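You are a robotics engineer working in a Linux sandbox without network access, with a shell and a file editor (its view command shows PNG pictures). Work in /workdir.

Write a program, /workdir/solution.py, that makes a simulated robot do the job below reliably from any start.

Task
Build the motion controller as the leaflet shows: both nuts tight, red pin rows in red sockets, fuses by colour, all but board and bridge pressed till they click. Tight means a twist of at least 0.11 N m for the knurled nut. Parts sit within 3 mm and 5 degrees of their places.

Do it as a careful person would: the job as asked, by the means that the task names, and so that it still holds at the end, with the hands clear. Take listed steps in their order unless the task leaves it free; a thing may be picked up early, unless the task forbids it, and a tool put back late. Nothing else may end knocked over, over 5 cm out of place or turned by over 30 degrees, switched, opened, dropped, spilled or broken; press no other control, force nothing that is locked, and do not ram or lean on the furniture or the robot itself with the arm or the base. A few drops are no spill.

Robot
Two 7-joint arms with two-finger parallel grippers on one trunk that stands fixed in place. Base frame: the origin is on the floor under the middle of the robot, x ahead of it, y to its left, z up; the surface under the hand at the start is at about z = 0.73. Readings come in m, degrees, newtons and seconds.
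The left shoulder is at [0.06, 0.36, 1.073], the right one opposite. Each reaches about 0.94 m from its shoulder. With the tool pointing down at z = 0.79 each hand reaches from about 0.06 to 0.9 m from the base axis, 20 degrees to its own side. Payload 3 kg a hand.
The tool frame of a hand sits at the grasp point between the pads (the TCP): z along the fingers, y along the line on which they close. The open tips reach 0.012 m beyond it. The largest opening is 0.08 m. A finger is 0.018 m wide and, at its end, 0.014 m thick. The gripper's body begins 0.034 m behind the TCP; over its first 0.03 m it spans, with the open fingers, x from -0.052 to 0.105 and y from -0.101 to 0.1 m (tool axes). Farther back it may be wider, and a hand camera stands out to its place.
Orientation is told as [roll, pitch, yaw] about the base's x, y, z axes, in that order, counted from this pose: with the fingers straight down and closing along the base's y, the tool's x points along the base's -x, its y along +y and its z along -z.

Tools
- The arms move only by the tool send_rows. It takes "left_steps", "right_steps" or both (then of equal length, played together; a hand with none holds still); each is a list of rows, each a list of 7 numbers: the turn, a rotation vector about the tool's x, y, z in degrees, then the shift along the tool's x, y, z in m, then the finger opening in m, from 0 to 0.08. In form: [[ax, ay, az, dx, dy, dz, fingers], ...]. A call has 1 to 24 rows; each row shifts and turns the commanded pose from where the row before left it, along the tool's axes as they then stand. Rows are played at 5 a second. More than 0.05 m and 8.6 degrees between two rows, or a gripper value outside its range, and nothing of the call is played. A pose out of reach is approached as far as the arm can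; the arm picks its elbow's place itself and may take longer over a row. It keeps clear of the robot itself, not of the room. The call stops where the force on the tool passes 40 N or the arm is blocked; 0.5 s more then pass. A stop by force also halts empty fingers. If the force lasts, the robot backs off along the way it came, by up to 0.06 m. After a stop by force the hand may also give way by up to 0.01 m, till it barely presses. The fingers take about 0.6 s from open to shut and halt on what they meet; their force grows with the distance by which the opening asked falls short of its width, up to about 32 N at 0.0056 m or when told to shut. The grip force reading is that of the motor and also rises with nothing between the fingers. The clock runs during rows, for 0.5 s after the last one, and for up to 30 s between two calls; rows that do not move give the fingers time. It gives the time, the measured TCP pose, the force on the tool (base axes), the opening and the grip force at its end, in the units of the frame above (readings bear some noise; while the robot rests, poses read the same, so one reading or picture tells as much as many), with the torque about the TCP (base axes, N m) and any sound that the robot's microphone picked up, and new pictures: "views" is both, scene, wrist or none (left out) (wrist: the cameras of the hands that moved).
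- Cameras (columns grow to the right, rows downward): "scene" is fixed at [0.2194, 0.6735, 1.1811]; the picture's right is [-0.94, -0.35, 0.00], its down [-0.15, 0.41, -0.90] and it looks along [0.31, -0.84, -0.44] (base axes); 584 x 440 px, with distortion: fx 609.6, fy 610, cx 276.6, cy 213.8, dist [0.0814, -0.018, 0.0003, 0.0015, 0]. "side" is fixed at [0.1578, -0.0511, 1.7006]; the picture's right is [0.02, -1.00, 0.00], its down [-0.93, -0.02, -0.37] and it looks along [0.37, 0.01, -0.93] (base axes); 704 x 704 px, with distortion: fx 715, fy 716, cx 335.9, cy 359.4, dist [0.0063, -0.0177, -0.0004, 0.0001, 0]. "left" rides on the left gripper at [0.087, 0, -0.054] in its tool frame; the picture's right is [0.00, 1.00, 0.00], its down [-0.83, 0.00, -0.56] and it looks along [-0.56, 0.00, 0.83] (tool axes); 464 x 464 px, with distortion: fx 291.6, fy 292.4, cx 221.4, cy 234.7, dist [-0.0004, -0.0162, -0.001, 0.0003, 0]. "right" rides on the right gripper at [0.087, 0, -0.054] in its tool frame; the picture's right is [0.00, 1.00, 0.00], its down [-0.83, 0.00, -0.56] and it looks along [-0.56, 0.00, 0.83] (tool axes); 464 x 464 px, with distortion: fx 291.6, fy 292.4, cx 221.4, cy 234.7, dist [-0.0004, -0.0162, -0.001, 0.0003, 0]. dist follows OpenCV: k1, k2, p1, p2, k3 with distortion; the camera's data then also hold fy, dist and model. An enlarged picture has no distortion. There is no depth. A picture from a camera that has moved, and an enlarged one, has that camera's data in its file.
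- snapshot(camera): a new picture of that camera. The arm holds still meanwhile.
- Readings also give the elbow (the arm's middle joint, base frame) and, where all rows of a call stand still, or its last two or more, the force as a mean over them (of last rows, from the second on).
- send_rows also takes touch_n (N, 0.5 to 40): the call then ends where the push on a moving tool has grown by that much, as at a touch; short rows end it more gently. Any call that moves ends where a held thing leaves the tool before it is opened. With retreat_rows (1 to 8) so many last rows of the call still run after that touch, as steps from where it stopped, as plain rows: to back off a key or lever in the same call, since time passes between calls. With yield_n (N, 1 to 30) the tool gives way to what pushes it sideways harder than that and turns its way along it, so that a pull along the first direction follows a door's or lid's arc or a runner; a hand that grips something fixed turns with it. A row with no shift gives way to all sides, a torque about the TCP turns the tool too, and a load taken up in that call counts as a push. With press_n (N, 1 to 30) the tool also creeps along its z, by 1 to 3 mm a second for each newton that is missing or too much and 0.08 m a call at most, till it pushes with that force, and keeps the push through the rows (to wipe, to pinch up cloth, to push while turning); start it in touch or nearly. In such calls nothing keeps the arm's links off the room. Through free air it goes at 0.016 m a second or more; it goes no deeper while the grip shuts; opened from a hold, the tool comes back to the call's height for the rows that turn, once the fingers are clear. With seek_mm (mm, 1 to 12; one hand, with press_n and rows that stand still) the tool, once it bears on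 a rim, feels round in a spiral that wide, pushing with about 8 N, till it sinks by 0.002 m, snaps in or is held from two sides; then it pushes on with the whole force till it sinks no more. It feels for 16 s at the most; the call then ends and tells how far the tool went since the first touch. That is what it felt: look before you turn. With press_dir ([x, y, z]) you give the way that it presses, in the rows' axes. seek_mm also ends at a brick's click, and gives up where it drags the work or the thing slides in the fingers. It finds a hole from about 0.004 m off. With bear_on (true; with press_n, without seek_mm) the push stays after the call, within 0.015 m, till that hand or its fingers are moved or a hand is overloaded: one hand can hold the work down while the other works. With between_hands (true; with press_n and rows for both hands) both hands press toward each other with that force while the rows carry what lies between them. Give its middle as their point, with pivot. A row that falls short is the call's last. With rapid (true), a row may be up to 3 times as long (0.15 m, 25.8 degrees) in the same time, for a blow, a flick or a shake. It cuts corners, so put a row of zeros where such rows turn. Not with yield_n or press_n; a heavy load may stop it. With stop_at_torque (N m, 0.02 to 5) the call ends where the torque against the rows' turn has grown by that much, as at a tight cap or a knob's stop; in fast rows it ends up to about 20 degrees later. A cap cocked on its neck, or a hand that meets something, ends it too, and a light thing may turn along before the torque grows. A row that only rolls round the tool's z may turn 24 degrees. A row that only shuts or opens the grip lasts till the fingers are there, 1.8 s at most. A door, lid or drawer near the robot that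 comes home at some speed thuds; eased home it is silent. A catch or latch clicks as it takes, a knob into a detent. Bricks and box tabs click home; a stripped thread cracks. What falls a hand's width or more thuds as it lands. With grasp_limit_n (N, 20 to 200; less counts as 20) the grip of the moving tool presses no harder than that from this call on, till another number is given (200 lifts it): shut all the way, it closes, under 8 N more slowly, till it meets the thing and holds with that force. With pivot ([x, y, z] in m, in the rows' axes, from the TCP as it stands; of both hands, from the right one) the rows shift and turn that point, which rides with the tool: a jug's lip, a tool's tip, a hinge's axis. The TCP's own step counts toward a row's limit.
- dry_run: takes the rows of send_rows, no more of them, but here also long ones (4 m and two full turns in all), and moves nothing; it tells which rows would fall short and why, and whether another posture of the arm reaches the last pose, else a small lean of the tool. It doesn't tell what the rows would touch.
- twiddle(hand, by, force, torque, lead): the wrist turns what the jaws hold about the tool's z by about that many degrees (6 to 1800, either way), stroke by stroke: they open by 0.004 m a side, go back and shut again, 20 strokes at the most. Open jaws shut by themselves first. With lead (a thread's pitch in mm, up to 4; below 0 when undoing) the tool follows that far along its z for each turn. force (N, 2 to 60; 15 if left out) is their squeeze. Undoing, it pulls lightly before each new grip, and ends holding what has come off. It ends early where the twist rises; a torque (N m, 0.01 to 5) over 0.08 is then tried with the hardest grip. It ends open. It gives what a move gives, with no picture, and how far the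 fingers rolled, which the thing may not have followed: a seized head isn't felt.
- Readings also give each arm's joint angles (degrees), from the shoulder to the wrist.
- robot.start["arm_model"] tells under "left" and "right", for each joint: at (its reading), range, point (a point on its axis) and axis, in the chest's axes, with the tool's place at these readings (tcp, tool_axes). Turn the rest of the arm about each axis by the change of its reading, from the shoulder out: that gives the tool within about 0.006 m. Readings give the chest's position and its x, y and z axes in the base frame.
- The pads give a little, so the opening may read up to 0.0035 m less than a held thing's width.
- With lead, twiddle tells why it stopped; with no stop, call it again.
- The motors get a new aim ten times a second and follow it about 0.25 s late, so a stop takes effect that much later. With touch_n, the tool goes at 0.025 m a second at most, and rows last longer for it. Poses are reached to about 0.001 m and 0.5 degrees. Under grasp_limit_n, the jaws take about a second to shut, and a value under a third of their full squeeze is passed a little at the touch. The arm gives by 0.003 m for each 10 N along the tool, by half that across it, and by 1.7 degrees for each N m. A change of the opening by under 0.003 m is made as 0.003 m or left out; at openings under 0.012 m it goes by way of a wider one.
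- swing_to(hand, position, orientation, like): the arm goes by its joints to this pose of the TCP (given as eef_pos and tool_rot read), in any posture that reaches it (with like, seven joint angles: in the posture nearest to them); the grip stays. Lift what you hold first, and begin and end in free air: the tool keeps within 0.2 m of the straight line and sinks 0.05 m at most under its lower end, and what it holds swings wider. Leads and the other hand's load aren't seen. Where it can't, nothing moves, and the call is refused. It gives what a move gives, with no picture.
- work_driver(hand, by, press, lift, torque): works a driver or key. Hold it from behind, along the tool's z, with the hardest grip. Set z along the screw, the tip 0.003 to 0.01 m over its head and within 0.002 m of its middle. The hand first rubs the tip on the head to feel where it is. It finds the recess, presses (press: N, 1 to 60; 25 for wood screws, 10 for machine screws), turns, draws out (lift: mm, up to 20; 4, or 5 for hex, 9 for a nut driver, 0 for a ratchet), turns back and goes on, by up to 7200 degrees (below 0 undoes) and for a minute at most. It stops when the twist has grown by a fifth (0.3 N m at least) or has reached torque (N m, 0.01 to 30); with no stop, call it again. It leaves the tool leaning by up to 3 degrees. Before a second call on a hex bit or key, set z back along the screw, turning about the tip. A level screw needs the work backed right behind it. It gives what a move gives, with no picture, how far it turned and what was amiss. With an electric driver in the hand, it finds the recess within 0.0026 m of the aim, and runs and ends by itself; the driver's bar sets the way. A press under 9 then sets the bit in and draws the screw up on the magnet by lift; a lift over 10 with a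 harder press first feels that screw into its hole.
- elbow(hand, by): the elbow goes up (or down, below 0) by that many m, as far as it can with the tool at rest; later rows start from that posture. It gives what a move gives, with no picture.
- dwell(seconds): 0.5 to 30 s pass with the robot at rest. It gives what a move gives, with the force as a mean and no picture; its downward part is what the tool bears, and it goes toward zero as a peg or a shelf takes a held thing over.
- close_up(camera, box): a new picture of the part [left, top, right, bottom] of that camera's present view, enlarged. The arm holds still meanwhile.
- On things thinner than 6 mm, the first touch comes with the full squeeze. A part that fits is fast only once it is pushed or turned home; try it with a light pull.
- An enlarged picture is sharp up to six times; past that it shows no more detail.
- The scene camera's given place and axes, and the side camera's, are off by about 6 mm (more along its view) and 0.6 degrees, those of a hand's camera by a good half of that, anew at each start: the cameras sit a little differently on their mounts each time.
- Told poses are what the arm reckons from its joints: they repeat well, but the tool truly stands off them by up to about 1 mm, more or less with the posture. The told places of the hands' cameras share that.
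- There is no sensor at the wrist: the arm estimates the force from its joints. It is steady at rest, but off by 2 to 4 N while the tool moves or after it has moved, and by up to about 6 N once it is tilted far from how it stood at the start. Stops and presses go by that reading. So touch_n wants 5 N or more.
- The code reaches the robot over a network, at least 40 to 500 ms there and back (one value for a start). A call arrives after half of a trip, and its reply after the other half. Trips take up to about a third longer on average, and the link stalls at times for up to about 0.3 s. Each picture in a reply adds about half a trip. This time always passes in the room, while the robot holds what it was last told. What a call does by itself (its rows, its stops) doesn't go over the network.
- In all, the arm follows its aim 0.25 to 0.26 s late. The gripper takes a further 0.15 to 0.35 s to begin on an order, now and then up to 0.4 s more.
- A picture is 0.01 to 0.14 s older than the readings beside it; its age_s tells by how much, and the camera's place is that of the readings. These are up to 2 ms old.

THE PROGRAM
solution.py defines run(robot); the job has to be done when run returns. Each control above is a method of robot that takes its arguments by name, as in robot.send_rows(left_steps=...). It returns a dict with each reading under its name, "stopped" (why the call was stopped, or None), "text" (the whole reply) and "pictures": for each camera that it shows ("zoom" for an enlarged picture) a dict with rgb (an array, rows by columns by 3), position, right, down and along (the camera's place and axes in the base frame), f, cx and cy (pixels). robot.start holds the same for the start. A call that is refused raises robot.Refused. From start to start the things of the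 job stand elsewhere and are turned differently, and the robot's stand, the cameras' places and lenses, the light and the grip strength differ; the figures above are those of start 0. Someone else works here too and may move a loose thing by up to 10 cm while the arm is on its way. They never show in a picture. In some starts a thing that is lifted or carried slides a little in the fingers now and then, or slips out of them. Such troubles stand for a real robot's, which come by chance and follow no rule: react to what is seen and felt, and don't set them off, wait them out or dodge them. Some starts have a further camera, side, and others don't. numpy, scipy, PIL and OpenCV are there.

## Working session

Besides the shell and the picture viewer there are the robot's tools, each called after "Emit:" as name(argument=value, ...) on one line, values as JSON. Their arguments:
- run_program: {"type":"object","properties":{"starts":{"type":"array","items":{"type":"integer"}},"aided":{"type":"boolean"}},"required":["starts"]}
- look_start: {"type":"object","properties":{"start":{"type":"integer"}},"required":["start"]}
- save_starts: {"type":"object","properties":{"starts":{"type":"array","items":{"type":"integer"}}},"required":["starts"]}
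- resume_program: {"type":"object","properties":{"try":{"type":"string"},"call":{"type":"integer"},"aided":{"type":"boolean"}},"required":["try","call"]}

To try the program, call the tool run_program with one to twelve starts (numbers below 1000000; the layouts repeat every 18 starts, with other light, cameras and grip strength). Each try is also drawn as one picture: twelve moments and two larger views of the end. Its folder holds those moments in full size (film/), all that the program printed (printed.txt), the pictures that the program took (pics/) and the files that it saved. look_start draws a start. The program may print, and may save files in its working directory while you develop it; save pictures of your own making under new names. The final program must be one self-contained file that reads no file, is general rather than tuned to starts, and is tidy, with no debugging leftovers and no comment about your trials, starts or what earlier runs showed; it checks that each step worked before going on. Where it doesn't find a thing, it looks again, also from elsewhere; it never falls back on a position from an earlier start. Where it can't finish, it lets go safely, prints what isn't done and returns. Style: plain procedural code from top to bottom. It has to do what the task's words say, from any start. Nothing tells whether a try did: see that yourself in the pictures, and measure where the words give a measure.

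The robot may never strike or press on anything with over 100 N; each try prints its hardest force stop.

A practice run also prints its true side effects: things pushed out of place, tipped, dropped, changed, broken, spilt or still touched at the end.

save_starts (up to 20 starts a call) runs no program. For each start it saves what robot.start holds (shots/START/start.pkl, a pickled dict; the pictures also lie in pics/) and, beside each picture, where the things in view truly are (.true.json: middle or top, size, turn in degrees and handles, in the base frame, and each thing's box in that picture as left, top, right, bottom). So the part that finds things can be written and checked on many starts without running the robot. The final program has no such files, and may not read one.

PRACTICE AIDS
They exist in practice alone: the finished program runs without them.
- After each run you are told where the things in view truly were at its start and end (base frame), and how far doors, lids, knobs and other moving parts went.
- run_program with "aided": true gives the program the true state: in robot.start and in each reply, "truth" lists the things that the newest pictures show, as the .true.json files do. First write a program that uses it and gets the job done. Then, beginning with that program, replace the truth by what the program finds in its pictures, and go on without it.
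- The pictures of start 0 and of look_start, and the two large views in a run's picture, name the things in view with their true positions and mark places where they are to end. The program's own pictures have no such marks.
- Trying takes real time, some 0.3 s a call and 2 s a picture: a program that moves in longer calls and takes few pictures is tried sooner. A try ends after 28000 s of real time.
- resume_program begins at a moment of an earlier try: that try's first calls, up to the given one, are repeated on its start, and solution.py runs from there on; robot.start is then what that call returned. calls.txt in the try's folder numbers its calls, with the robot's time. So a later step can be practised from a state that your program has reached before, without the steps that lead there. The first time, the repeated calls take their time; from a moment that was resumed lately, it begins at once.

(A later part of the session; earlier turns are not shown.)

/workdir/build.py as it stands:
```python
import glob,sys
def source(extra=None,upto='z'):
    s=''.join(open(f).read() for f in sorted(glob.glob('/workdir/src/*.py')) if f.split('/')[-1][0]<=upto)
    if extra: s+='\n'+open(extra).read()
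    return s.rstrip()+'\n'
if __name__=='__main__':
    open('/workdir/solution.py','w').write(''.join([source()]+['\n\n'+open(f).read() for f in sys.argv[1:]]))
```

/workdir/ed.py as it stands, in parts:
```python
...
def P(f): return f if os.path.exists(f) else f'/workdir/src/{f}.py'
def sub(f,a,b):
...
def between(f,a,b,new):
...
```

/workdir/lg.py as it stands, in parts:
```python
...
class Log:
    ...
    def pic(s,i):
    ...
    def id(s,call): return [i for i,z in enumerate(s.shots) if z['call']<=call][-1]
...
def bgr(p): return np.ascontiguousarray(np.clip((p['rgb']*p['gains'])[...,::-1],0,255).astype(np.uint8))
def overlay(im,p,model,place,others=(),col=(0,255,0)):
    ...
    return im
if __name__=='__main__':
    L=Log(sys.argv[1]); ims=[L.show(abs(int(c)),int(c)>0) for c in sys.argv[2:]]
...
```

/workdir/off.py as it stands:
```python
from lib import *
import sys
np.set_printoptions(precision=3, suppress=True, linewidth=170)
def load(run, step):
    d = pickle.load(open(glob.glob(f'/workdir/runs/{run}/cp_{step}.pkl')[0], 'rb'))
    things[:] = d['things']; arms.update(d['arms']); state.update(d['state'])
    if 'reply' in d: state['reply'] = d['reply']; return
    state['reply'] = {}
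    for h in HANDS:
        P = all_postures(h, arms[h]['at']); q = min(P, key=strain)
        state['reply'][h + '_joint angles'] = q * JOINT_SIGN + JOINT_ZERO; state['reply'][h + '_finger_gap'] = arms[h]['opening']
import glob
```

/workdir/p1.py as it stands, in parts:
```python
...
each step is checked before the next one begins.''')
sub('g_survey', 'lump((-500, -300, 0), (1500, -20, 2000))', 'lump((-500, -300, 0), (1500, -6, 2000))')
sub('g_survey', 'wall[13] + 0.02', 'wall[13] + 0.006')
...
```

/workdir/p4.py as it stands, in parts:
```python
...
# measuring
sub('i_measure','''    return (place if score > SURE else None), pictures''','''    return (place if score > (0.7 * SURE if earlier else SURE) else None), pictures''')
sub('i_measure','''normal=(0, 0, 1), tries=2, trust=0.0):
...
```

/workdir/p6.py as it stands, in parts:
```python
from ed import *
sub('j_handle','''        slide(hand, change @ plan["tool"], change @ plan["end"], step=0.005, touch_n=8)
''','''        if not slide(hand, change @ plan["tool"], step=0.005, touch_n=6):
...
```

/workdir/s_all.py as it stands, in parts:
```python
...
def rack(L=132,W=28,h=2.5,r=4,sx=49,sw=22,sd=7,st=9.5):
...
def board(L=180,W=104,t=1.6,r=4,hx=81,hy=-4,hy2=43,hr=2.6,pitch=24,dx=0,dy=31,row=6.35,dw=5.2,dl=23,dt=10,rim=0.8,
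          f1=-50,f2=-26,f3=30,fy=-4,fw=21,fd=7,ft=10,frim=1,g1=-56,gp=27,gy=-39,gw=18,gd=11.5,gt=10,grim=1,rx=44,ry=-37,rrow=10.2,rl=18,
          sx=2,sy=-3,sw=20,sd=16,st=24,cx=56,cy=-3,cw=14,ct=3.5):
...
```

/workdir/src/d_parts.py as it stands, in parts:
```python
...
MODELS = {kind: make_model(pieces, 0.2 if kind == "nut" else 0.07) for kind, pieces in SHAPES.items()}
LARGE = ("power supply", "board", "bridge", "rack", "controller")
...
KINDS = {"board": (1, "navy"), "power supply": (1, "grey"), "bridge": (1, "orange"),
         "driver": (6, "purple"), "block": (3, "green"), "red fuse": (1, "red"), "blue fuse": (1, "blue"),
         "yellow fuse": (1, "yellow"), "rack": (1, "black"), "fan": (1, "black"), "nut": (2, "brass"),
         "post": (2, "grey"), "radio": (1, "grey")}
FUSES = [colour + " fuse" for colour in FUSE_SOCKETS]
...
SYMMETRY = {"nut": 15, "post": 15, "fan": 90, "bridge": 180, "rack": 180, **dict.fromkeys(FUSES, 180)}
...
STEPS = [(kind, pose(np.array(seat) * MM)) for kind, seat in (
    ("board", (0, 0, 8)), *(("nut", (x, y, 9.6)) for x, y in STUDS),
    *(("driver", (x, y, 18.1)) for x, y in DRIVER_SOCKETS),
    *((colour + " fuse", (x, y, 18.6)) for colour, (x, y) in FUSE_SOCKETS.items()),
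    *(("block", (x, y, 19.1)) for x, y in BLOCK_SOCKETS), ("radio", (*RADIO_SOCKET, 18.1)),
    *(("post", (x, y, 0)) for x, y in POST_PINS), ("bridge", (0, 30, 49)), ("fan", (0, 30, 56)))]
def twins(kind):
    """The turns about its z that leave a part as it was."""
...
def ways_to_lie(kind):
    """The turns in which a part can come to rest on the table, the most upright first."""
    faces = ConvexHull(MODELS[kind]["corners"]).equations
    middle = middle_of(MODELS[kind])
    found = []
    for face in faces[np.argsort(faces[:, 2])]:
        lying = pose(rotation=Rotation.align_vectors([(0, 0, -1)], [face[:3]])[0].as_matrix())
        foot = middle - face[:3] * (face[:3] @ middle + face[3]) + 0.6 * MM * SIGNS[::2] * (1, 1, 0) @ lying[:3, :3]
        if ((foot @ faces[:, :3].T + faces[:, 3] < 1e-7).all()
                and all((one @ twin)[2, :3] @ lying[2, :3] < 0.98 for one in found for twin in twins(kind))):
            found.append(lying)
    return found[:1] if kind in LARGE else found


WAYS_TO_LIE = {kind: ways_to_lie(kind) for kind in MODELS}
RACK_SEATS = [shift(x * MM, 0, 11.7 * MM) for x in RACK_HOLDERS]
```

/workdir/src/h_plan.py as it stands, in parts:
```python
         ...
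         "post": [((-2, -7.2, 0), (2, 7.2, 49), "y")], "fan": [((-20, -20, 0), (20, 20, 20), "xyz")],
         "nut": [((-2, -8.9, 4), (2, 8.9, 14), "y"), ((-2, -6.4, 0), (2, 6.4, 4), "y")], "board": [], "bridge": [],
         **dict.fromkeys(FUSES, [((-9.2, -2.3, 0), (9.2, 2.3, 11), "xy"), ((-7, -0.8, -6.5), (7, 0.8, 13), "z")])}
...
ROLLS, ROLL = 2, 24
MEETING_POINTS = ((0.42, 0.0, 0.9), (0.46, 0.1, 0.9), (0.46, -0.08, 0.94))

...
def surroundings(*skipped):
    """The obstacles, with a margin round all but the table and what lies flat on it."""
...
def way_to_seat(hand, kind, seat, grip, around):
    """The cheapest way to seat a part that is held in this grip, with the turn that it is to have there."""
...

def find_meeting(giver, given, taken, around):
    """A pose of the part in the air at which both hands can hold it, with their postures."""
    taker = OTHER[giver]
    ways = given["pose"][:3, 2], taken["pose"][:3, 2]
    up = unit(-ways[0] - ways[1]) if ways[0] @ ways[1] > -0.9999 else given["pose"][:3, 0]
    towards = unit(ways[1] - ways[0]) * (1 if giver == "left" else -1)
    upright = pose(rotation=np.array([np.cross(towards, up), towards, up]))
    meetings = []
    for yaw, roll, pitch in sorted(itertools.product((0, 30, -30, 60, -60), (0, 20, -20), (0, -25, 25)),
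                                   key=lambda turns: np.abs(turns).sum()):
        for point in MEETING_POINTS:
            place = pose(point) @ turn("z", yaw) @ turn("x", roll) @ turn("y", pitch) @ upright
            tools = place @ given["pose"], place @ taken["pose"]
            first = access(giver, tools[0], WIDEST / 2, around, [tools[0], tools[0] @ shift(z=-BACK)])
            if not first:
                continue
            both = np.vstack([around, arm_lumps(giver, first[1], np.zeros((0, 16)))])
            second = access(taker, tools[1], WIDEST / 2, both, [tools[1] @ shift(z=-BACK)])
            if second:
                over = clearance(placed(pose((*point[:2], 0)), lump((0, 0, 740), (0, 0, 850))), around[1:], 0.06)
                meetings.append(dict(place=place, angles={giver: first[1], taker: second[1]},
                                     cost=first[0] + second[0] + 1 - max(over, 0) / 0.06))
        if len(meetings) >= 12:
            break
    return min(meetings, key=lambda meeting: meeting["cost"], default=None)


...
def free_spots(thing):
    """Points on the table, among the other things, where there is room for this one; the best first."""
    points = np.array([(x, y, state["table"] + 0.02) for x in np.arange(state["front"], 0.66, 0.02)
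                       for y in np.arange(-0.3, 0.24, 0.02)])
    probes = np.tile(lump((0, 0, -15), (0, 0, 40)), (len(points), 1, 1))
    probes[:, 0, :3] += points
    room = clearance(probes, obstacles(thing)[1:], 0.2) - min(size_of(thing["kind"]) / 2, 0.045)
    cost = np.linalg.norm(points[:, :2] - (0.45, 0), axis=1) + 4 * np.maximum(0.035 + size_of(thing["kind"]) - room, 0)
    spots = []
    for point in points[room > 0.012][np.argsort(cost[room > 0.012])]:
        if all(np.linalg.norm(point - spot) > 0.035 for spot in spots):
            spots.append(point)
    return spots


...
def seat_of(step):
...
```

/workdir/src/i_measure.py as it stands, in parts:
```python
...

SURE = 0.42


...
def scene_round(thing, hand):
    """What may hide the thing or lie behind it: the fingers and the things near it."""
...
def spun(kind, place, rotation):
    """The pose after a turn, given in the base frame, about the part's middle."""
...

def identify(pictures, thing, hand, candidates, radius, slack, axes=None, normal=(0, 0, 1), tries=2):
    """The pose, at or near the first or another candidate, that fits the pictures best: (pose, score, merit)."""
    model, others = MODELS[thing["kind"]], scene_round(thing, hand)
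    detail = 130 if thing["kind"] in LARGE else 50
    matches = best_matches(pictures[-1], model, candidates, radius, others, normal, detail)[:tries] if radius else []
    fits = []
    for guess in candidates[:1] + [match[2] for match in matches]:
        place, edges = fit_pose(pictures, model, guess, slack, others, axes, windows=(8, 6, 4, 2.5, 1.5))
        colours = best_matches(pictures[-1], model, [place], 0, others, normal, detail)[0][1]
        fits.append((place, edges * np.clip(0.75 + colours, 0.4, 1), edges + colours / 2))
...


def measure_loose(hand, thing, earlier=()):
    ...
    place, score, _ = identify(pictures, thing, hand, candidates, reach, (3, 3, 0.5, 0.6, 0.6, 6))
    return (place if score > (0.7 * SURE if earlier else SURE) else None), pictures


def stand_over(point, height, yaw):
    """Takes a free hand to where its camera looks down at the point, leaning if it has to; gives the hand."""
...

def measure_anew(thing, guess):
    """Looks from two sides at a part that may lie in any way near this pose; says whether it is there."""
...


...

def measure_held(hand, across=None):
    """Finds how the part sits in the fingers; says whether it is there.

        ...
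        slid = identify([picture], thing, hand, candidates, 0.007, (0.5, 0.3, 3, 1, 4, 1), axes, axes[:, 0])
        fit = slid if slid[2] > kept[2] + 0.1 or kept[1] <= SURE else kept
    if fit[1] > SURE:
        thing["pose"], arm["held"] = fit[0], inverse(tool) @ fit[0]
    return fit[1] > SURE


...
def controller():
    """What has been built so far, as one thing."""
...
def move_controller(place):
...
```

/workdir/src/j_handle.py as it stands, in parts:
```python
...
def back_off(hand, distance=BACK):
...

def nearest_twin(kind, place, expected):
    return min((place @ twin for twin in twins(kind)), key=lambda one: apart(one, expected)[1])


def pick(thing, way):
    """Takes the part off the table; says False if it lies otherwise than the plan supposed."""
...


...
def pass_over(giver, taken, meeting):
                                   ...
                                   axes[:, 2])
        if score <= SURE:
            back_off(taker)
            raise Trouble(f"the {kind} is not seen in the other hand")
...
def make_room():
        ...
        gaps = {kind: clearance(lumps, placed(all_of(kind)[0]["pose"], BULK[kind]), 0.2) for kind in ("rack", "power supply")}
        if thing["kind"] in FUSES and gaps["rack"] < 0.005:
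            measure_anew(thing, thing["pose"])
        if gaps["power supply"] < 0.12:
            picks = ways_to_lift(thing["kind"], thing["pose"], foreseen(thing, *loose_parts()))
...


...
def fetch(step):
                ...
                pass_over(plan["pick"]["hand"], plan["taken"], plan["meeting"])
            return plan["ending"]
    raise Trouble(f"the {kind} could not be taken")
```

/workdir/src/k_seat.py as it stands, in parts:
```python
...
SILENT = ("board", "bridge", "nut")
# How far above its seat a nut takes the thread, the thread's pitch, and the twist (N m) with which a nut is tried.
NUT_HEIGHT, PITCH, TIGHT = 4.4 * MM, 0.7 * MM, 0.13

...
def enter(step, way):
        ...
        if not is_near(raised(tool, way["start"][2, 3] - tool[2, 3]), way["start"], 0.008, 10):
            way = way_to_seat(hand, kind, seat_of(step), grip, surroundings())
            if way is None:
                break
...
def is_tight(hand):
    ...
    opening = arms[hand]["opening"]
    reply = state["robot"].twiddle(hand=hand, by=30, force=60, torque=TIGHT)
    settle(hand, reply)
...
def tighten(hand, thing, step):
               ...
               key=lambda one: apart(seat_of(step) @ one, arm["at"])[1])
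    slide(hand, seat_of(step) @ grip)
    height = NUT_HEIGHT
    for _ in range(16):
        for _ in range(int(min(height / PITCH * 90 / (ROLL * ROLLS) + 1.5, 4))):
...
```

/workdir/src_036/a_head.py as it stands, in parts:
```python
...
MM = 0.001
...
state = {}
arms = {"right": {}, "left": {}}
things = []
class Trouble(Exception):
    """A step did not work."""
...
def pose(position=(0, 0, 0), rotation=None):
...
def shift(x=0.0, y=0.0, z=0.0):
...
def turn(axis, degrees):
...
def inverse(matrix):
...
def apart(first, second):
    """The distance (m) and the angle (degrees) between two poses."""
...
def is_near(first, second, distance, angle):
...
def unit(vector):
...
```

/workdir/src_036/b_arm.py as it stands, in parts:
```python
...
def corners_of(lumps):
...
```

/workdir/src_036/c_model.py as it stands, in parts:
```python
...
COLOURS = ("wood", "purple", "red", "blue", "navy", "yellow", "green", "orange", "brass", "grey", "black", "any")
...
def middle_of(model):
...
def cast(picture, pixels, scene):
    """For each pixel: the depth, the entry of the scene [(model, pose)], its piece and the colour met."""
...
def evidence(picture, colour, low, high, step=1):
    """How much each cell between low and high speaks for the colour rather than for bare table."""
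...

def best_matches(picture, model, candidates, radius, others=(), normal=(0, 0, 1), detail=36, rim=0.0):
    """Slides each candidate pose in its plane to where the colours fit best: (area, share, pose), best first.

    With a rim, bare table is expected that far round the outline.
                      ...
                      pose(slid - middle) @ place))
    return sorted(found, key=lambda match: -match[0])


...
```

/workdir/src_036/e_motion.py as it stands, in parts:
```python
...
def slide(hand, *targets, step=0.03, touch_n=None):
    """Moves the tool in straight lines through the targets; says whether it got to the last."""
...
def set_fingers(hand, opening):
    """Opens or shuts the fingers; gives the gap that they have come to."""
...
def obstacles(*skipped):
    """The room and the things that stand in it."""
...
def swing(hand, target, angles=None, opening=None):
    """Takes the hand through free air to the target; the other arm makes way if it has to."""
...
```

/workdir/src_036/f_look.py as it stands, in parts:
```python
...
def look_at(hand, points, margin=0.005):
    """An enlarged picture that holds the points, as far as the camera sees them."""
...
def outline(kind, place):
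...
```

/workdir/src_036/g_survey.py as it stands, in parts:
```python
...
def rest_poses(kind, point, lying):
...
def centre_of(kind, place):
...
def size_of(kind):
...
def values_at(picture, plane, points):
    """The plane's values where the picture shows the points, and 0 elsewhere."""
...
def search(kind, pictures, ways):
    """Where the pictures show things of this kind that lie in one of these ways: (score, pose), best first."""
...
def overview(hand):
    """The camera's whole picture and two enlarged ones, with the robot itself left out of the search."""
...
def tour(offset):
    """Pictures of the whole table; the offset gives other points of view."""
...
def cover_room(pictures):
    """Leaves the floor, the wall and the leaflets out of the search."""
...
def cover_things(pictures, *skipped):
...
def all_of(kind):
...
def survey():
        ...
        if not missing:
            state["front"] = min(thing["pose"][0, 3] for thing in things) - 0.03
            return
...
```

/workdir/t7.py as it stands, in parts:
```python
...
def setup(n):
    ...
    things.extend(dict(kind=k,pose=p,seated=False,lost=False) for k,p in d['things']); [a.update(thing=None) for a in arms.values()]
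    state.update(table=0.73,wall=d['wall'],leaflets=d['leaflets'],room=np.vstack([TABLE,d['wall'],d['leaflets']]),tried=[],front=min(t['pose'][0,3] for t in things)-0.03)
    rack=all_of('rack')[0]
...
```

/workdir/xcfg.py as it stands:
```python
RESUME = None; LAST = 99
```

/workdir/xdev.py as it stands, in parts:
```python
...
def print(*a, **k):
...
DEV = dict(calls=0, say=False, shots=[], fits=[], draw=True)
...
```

```bash
cd /workdir && cp -r src src_037 && cat > p7.py <<'E'
from ed import *
# the planned turn of the part follows the grip in which it was really taken
sub('j_handle','''            return plan["ending"]
''','''            ending, grip = plan["ending"], plan.get("taken", plan["pick"]["grip"])
            return dict(ending, twin=ending["twin"] @ ending["grip"]["pose"] @ inverse(grip["pose"]))
''')
sub('k_seat','''            way = way_to_seat(hand, kind, seat_of(step), grip, surroundings())
''','''            way = (way_to_seat(hand, kind, seat_of(step), grip, surroundings())
                   or way_to_seat(hand, kind, seat_of(step), grip, obstacles()))
''')
# the front of the table
sub('g_survey','''state["front"] = min(thing["pose"][0, 3] for thing in things) - 0.03''','''state["front"] = corners_of(obstacles()[len(state["room"]):])[:, 0].min()''')
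sub('h_plan','for x in np.arange(state["front"], 0.66, 0.02)','for x in np.arange(state["front"] + 0.03, 0.72, 0.02)')
sub('h_plan','''    cost = np.linalg.norm(points[:, :2] - (0.45, 0), axis=1) + 4 * np.maximum(0.035 + size_of(thing["kind"]) - room, 0)
''','''    cost = np.linalg.norm(points[:, :2] - (middle_x(), 0), axis=1)
    cost += 4 * np.maximum(0.035 + size_of(thing["kind"]) - room, 0)
''')
sub('h_plan','MEETING_POINTS = ((0.42, 0.0, 0.9), (0.46, 0.1, 0.9), (0.46, -0.08, 0.94))','MEETING_POINTS = np.array([(-0.02, 0.0, 0.9), (0.02, 0.1, 0.9), (0.02, -0.08, 0.94)])')
sub('h_plan','for point in MEETING_POINTS:','for point in MEETING_POINTS + (middle_x(), 0, 0):')
sub('h_plan','def find_meeting(','''def middle_x():
    """How far ahead the hands like to work: within easy reach, but well over the table."""
    return max(0.44, state["front"] + 0.1)


def find_meeting(''')
sub('t7.py',"front=min(t['pose'][0,3] for t in things)-0.03)","front=0)\n    state['front']=corners_of(obstacles()[len(state['room']):])[:,0].min()")
# thresholds
sub('i_measure','SURE = 0.42\n','# Scores above which a part is surely measured, and above which it is taken to be where it is expected.\nSURE, LIKELY = 0.42, 0.3\n')
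sub('i_measure','(0.7 * SURE if earlier else SURE)','LIKELY')
sub('i_measure','''        fit = slid if slid[2] > kept[2] + 0.1 or kept[1] <= SURE else kept
    if fit[1] > SURE:
        thing["pose"], arm["held"] = fit[0], inverse(tool) @ fit[0]
    return fit[1] > SURE
''','''        # A fuse that is held by its faces is seen edge on, which tells little.
        doubt = 0.3 if arm["width"] < 6 * MM else 0.1
        fit = slid if slid[2] > kept[2] + doubt or kept[1] <= LIKELY else kept
    found = fit[1] > (SURE if across else LIKELY)
    if found:
        thing["pose"], arm["held"] = fit[0], inverse(tool) @ fit[0]
    return found
''')
sub('j_handle','        if score <= SURE:\n            back_off(taker)','        if score <= LIKELY:\n            back_off(taker)')
sub('k_seat','''        slide(hand, seat_of(step) @ grip)
        if height is None:''','''        slide(hand, seat_of(step) @ grip @ aside)
        if height is None:''')
sub('k_seat','''    height = NUT_HEIGHT
''','''    # The twist is tried on the side that is away from the drivers' sockets.
    aside = turn("z", -TRIAL if STEPS[step][1][0, 3] < 0 else 0)
    height = NUT_HEIGHT
''')
sub('k_seat','by=30, force','by=TRIAL, force')
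sub('k_seat','''# How far above its seat a nut takes the thread, the thread's pitch, and the twist (N m) with which a nut is tried.
NUT_HEIGHT, PITCH, TIGHT = 4.4 * MM, 0.7 * MM, 0.13''','''# How far above its seat a nut takes the thread, and the thread's pitch.
NUT_HEIGHT, PITCH = 4.4 * MM, 0.7 * MM
# The twist (N m) and the angle with which a nut is tried.
TIGHT, TRIAL = 0.13, 30''')
sub('h_plan','''((-2, -6.4, 0), (2, 6.4, 4), "y")], "board": [], "bridge": [],''','''((-2, -6.4, 0), (2, 6.4, 4), "y"),
                 ((-4.5, -4.5, 0), (4.5, 4.5, 14), "z")], "board": [], "bridge": [],''')
# parts that lie on other things
sub('c_model','''def best_matches(picture, model, candidates, radius, others=(), normal=(0, 0, 1), detail=36, rim=0.0):
    """Slides each candidate pose in its plane to where the colours fit best: (area, share, pose), best first.
''','''def match_colours(picture, model, candidates, radius, others=(), normal=(0, 0, 1), detail=36, rim=0.0):
    """Slides each candidate pose in its plane to where the colours fit best: (area, share, pose).
''')
sub('c_model','''    return sorted(found, key=lambda match: -match[0])
''','''    return found


def best_matches(*arguments, **options):
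    return sorted(match_colours(*arguments, **options), key=lambda match: -match[0])
''')
between('i_measure','def measure_anew','def measure_held','''def explained(picture, thing):
    """The picture with all that the other things account for counted as background, like the table."""
    cells = np.indices((picture["size"] // 2,) * 2).T
    scene = [(MODELS[other["kind"]], other["pose"]) for other in things if other is not thing and not other["lost"]]
    met = np.maximum(cast(picture, cells.reshape(-1, 2) * 2 + 0.5, scene)[3], 0).reshape(cells.shape[:2])
    met = cv2.resize(np.uint8(met), picture["open"].shape, interpolation=cv2.INTER_NEAREST)
    shares = dict(zip(COLOURS, picture["shares"]))
    # The blue fuse is much bluer than the board.
    shares["navy"] = shares["navy"] * (picture["smooth"][..., 2] - picture["smooth"][..., 0] < 4000)
    shares["any"] = np.maximum(shares["grey"], shares["black"])
    margin = np.ones((1 + 2 * int(1 + MM * picture["f"] / (picture["pose"][2, 3] - state["table"])),) * 2, np.uint8)
    background = np.max([cv2.dilate(np.uint8(met == index), margin) * shares[COLOURS[index]] for index in np.unique(met)], 0)
    return dict(picture, shares=np.concatenate([background[None], picture["shares"][1:]]))


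def strays(kind, pictures, low, high, step):
    """Points between two corners at which two pictures show this kind's colour, the likeliest first."""
    points = np.stack(np.meshgrid(*map(np.arange, low, high, [step] * 3), indexing="ij"), -1)
    colour = COLOURS.index(KINDS[kind][1])
    votes = [values_at(picture, evidence(picture, colour, *np.array([(0, 0), picture["open"].shape])), points)
             for picture in pictures]
    score = ndimage.gaussian_filter(np.maximum(np.sort(votes, 0)[-2], 0), size_of(kind) / 7 / step, mode="constant")
    peaks = (score == ndimage.maximum_filter(score, int(size_of(kind) / step))) & (score > 0.08)
    return list(points[peaks][np.argsort(-score[peaks])])


def attitudes(kind):
    """Turns, evenly spread, in which a part may come to lie on other things."""
    tilts, step = ((0, 12), 8) if kind in LARGE else (np.arange(0, 181, 22.5), 24)
    return [turn("z", yaw) @ turn("y", tilt) @ turn("z", spin - yaw) for tilt in tilts
            for yaw in np.linspace(0, 360, 1 + int(15 * np.sin(np.radians(tilt))), endpoint=False)
            for spin in range(0, SYMMETRY.get(kind, 360), step)]


def crossing(kind, pictures, places):
    """The pose at which a part is seen in each picture as it is at that picture's own pose for it."""
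    centres = [centre_of(kind, place) for place in places]
    ways = [unit(centre - picture["pose"][:3, 3]) for centre, picture in zip(centres, pictures)]
    planes = [np.eye(3) - np.outer(way, way) for way in ways]
    point = np.linalg.solve(sum(planes), sum(plane @ centre for plane, centre in zip(planes, centres)))
    return pose(point - centres[0]) @ places[0]


def match_freely(kind, pictures, centre):
    """The poses near the centre, in any attitude, whose colours fit the pictures best."""
    model, size = MODELS[kind], size_of(kind)
    candidates = [pose(centre) @ attitude @ pose(-middle_of(model)) for attitude in attitudes(kind)]
    for radius, angle in ((size / 4, 12), (size / 12, 8), (size / 16, 5), (size / 16, 3), (size / 16, 0)):
        views = [match_colours(picture, model, candidates, radius, normal=picture["pose"][:3, 2], detail=44)
                 for picture in pictures]
        best = []
        for matches in sorted(zip(*views), key=lambda matches: -sum(match[0] for match in matches)):
            if len(best) < 10 and all(apart(nearest_twin(kind, matches[0][2], one), one)[1] > 20 for one in best):
                best.append(crossing(kind, pictures, [match[2] for match in matches]))
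        angle /= 2 if kind in LARGE else 1
        candidates = best + [spun(kind, place, turn(axis, way * angle)) for place in best for axis in "xyz" for way in (-1, 1)]
    return best


def measure_anew(thing, guess):
    """Looks from two sides at a part that may lie in any way near this pose; says whether it is there."""
    kind, centre = thing["kind"], centre_of(thing["kind"], guess)
    pictures = []
    for yaw in (-35, 35):
        hand = stand_over(centre, 0.2 if kind in LARGE else 0.07, yaw)
        pictures.append(explained(look_at(hand, outline(kind, guess), 0.006 + size_of(kind) / 4), thing))
    groups = [[guess]] + [rest_poses(kind, centre, lying) for lying in WAYS_TO_LIE[kind]]
    if kind in FUSES:
        held = [rack["pose"] @ seat for rack in all_of("rack") for seat in RACK_SEATS]
        groups += [[place] for place in held if np.linalg.norm(place[:3, 3] - centre) < 0.025]
    before, thing["pose"] = thing["pose"], guess
    fits = [identify(pictures, thing, hand, group, 0.012, (3, 3, 3, 8, 8, 8)) for group in groups]
    if max(fit[1] for fit in fits) < 0.6:
        reach = 0.01 + size_of(kind) / 2
        for point in strays(kind, pictures, centre - reach, centre + reach, reach / 15)[:1]:
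            fits += [identify(pictures, thing, hand, [place], 0, (3, 3, 3, 8, 8, 8), windows=(20, 14, 10))
                     for place in match_freely(kind, pictures, point)]
    place, score, _ = max(fits, key=lambda fit: fit[2] + 0.04 * (fit[0][2, :3] @ guess[2, :3]))
    thing["pose"] = place if score > SURE else before
    return score > SURE


def find_again(thing):
    """Looks for a part that isn't as it was: where it should be, round about, and all over the table."""
    kind, centre = thing["kind"], centre_of(thing["kind"], thing["pose"])
    thing["lost"] = True
    for offset in (None, (0, 0), (0.03, 0.07)):
        pictures = tour(offset) if offset else [
            picture for yaw in (-40, 40) for picture in overview(stand_over(centre - (0.05, 0, 0), 0.24, yaw))]
        cover_room(pictures)
        whole = controller()
        place, score, _ = identify(pictures[::3], whole, None, [whole["pose"]], 0.025, (3, 3, 0.5, 0.2, 0.2, 2))
        if score > SURE and not is_near(place, whole["pose"], 0.003, 1):
            move_controller(place)
        points = strays(kind, [explained(picture, thing) for picture in pictures[::3]],
                        (state["front"] - 0.05, -0.6, state["table"]), (0.95, 0.4, state["table"] + 0.12), 0.004)
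        cover_things(pictures, thing)
        guesses = [place for score, place in search(kind, pictures, WAYS_TO_LIE[kind])[:3] if score > 0.2]
        guesses[1:1] = [pose(point - centre) @ thing["pose"] for point in points[:2]]
        for guess in guesses + ([] if offset else [thing["pose"]]):
            if measure_anew(thing, guess):
                thing["lost"] = False
                return
    raise Trouble(f"the {kind} can't be found")


''')
sub('i_measure','normal=(0, 0, 1), tries=2):','normal=(0, 0, 1), tries=2, windows=()):')
sub('i_measure','windows=(8, 6, 4, 2.5, 1.5))\n        colours','windows=(*windows, 8, 6, 4, 2.5, 1.5))\n        colours')
between('j_handle','def nearest_twin','def pick','')
sub('i_measure','def identify(','''def nearest_twin(kind, place, expected):
    return min((place @ twin for twin in twins(kind)), key=lambda one: apart(one, expected)[1])


def identify(''')
sub('j_handle','''        if thing["kind"] in FUSES and gaps["rack"] < 0.005:
            measure_anew(thing, thing["pose"])
''','''        if thing["kind"] in FUSES and gaps["rack"] < 0.005 and not measure_anew(thing, thing["pose"]):
            find_again(thing)
''')
E
python3 p7.py && cat > xdrop.py <<'E'
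_bring = bring_over
DROPPED = set()
def bring_over(step, way):
    if step in DROPS and step not in DROPPED:
        DROPPED.add(step); hand = way['hand']; rng = np.random.default_rng(step + SEED)
        swing(hand, way['start'], way['angles'])
        to = (all_of('power supply')[0]['pose'] - seat_of(step))[:3, 3] * (1, 1, 0)
        slide(hand, pose(unit(to) * 0.015 + np.r_[rng.uniform(-0.012, 0.012, 2), 0]) @ arms[hand]['at'])
        print('#%d DROP' % DEV['calls'], STEPS[step][0]); o = arms[hand]['opening']
        set_fingers(hand, arms[hand]['width'] + 0.006); set_fingers(hand, 0)
    return _bring(step, way)
E
cat > mkd.sh <<'E'
#!/bin/bash
# mkd.sh "DROPS" SEED [mk.sh arguments]: dev build that lets parts go above the controller
cd /workdir; D=$1; S=$2; shift; shift; ./mk.sh "$@"; echo "DROPS = ($D,); SEED = $S" >> xcfg.py; python3 build.py xdev.py xcfg.py xrun.py xdrop.py
E
chmod +x mkd.sh; export OMP_NUM_THREADS=1; cat > f9.py <<'E'
from lg import *
import off,time
np.set_printoptions(precision=2, suppress=True, linewidth=170)
def test(run,cp,call,kind,near=None):
    L=Log(run); off.load(run,cp); i=L.id(call); pics=[L.pic(i-1),L.pic(i)]
    f=[f for f in L.fits if f['call']==pics[1]['call'] and f['kind']==kind][0]
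    thing=min([t for t in all_of(kind) if not t['seated']],key=lambda t:(not t['lost'],np.linalg.norm(t['pose'][:3,3]-f['start'][:3,3]))); thing['pose']=f['start']; centre=centre_of(kind,f['start'])
    for a in arms.values(): a['thing']=None; a['at']=shift(z=2)
    t=time.time(); P=[explained(p,thing) for p in pics]; t1=time.time()-t
    reach=0.01+size_of(kind)/2; pts=strays(kind,P,centre-reach,centre+reach,reach/15); print(kind,(np.array(pts[:2]).reshape(-1,3)-centre)*1000)
    if not pts: return [cv2.resize(bgr(p),(340,340)) for p in pics]+[cv2.cvtColor(cv2.resize(P[1]['shares'][0],(340,340)),8)]
    C=match_freely(kind,P,pts[0]); t2=time.time()-t
    fits=[identify(P,thing,'right',[c],0,(3,3,3,8,8,8),windows=(20,14,10)) for c in C]
    print(np.array([f[1:] for f in fits]).T,'%.1f %.1f %.1f'%(t1,t2,time.time()-t)); b=max(fits,key=lambda f:f[2])[0]; print(centre_of(kind,b)*1000,b[2,:3])
    return [overlay(cv2.resize(bgr(p),(340,340),interpolation=cv2.INTER_AREA),p,MODELS[kind],b,scene_round(thing,'right')) for p in pics]+[cv2.cvtColor(cv2.resize(P[1]['shares'][0],(340,340)),8)]
if __name__=='__main__':
    ims=[]
    for a in sys.argv[1:]:
        run,cp,call,kind=a.split(':'); ims.append(np.hstack(test(run,cp,int(call),kind.replace('_',' '))))
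    cv2.imwrite('v/a.jpg',np.vstack(ims))
E
python3 f9.py 037_start9:-1:41:blue_fuse 037_start1:r262:277:driver 037_start1:r512:618:yellow_fuse
```

```text
blue fuse [[-4.79  0.    3.19]]
[[0.79 0.8  0.81 0.78 0.78 0.8  0.78 0.81 0.8  0.28]
 [1.17 1.17 1.18 1.15 1.16 1.17 1.16 1.18 1.17 0.62]] 0.1 2.4 3.1
[ 618.22 -336.56  736.59] [ 0.13 -0.98 -0.13]
driver [[-3.66  0.   -1.83]]
[[0.83 0.38 0.38 0.3  0.51 0.36 0.36 0.27 0.32 0.25]
 [1.25 0.74 0.72 0.62 0.83 0.65 0.69 0.53 0.58 0.53]] 0.1 9.0 10.9
[ 631.7  -237.41  738.06] [ 0.97  0.   -0.22]
yellow fuse [[-3.19 -4.79  3.19]]
[[0.72 0.72 0.74 0.74 0.7  0.33 0.31 0.72 0.32 0.27]
 [1.15 1.15 1.16 1.16 1.13 0.71 0.7  1.15 0.66 0.67]] 0.1 2.3 2.8
[ 588.1  -425.69  737.6 ] [0.   1.   0.02]
```

```bash
cd /workdir; ls; wc -l src/*.py; cat mk.sh mkd.sh; cat xdrop.py
```

```text
a_.py
build.py
cal0.py
cal1.py
cal2.py
dat.py
data0.pkl
e1.py
e2.py
e3.py
e4.py
e5.py
e6.py
e7.py
e8.py
e9.py
ed.py
f1.py
f2.py
f3.py
f4.py
f5.py
f6.py
f7.py
f8.py
f9.py
he0.npy
lg.py
lib.py
lib0.py
mk.sh
mkd.sh
mock0.py
mont.py
off.py
ortho0.py
p1.py
p2.py
p3.py
p4.py
p5.py
p6.py
p7.py
pics
room0.py
runs
s2.py
s3.py
s_all.py
s_drv.py
s_fin.py
s_psu.py
shape.py
shots
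sides.py
solution.py
src
src_023
src_032
src_036
src_037
st.py
start0
survey.pkl
sv.py
t1.py
t10.py
t11.py
t12.py
t13.py
t2.py
t3.py
t4.py
t5.py
t6.py
t7.py
t8.py
t9.py
t_arm.py
truth.py
u1.py
v
x1.py
x2.py
x3.py
xcfg.py
xdev.py
xdrop.py
xf.py
xrun.py
    94 src/a_head.py
   164 src/b_arm.py
   294 src/c_model.py
   138 src/d_parts.py
   254 src/e_motion.py
    89 src/f_look.py
   205 src/g_survey.py
   380 src/h_plan.py
   286 src/i_measure.py
   235 src/j_handle.py
   254 src/k_seat.py
  2393 total
#!/bin/bash
# mk.sh [RUN_startS CHECKPOINT [LAST [FIRST]]]: dev build
cd /workdir
if [ -n "$1" ] && [ "$1" != "-" ]; then
  d=runs/$1; echo "RESUME = ('/workdir/$d/cp_$2.pkl', ${4:-$2}); LAST = ${3:-99}" > xcfg.py
  grep "CHECKPOINT $2 " $d/trace.txt
else echo "RESUME = None; LAST = ${3:-99}" > xcfg.py; fi
python3 build.py xdev.py xcfg.py xrun.py
#!/bin/bash
# mkd.sh "DROPS" SEED [mk.sh arguments]: dev build that lets parts go above the controller
cd /workdir; D=$1; S=$2; shift; shift; ./mk.sh "$@"; echo "DROPS = ($D,); SEED = $S" >> xcfg.py; python3 build.py xdev.py xcfg.py xrun.py xdrop.py
_bring = bring_over
DROPPED = set()
def bring_over(step, way):
    if step in DROPS and step not in DROPPED:
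        DROPPED.add(step); hand = way['hand']; rng = np.random.default_rng(step + SEED)
        swing(hand, way['start'], way['angles'])
        to = (all_of('power supply')[0]['pose'] - seat_of(step))[:3, 3] * (1, 1, 0)
        slide(hand, pose(unit(to) * 0.015 + np.r_[rng.uniform(-0.012, 0.012, 2), 0]) @ arms[hand]['at'])
        print('#%d DROP' % DEV['calls'], STEPS[step][0]); o = arms[hand]['opening']
        set_fingers(hand, arms[hand]['width'] + 0.006); set_fingers(hand, 0)
    return _bring(step, way)
```

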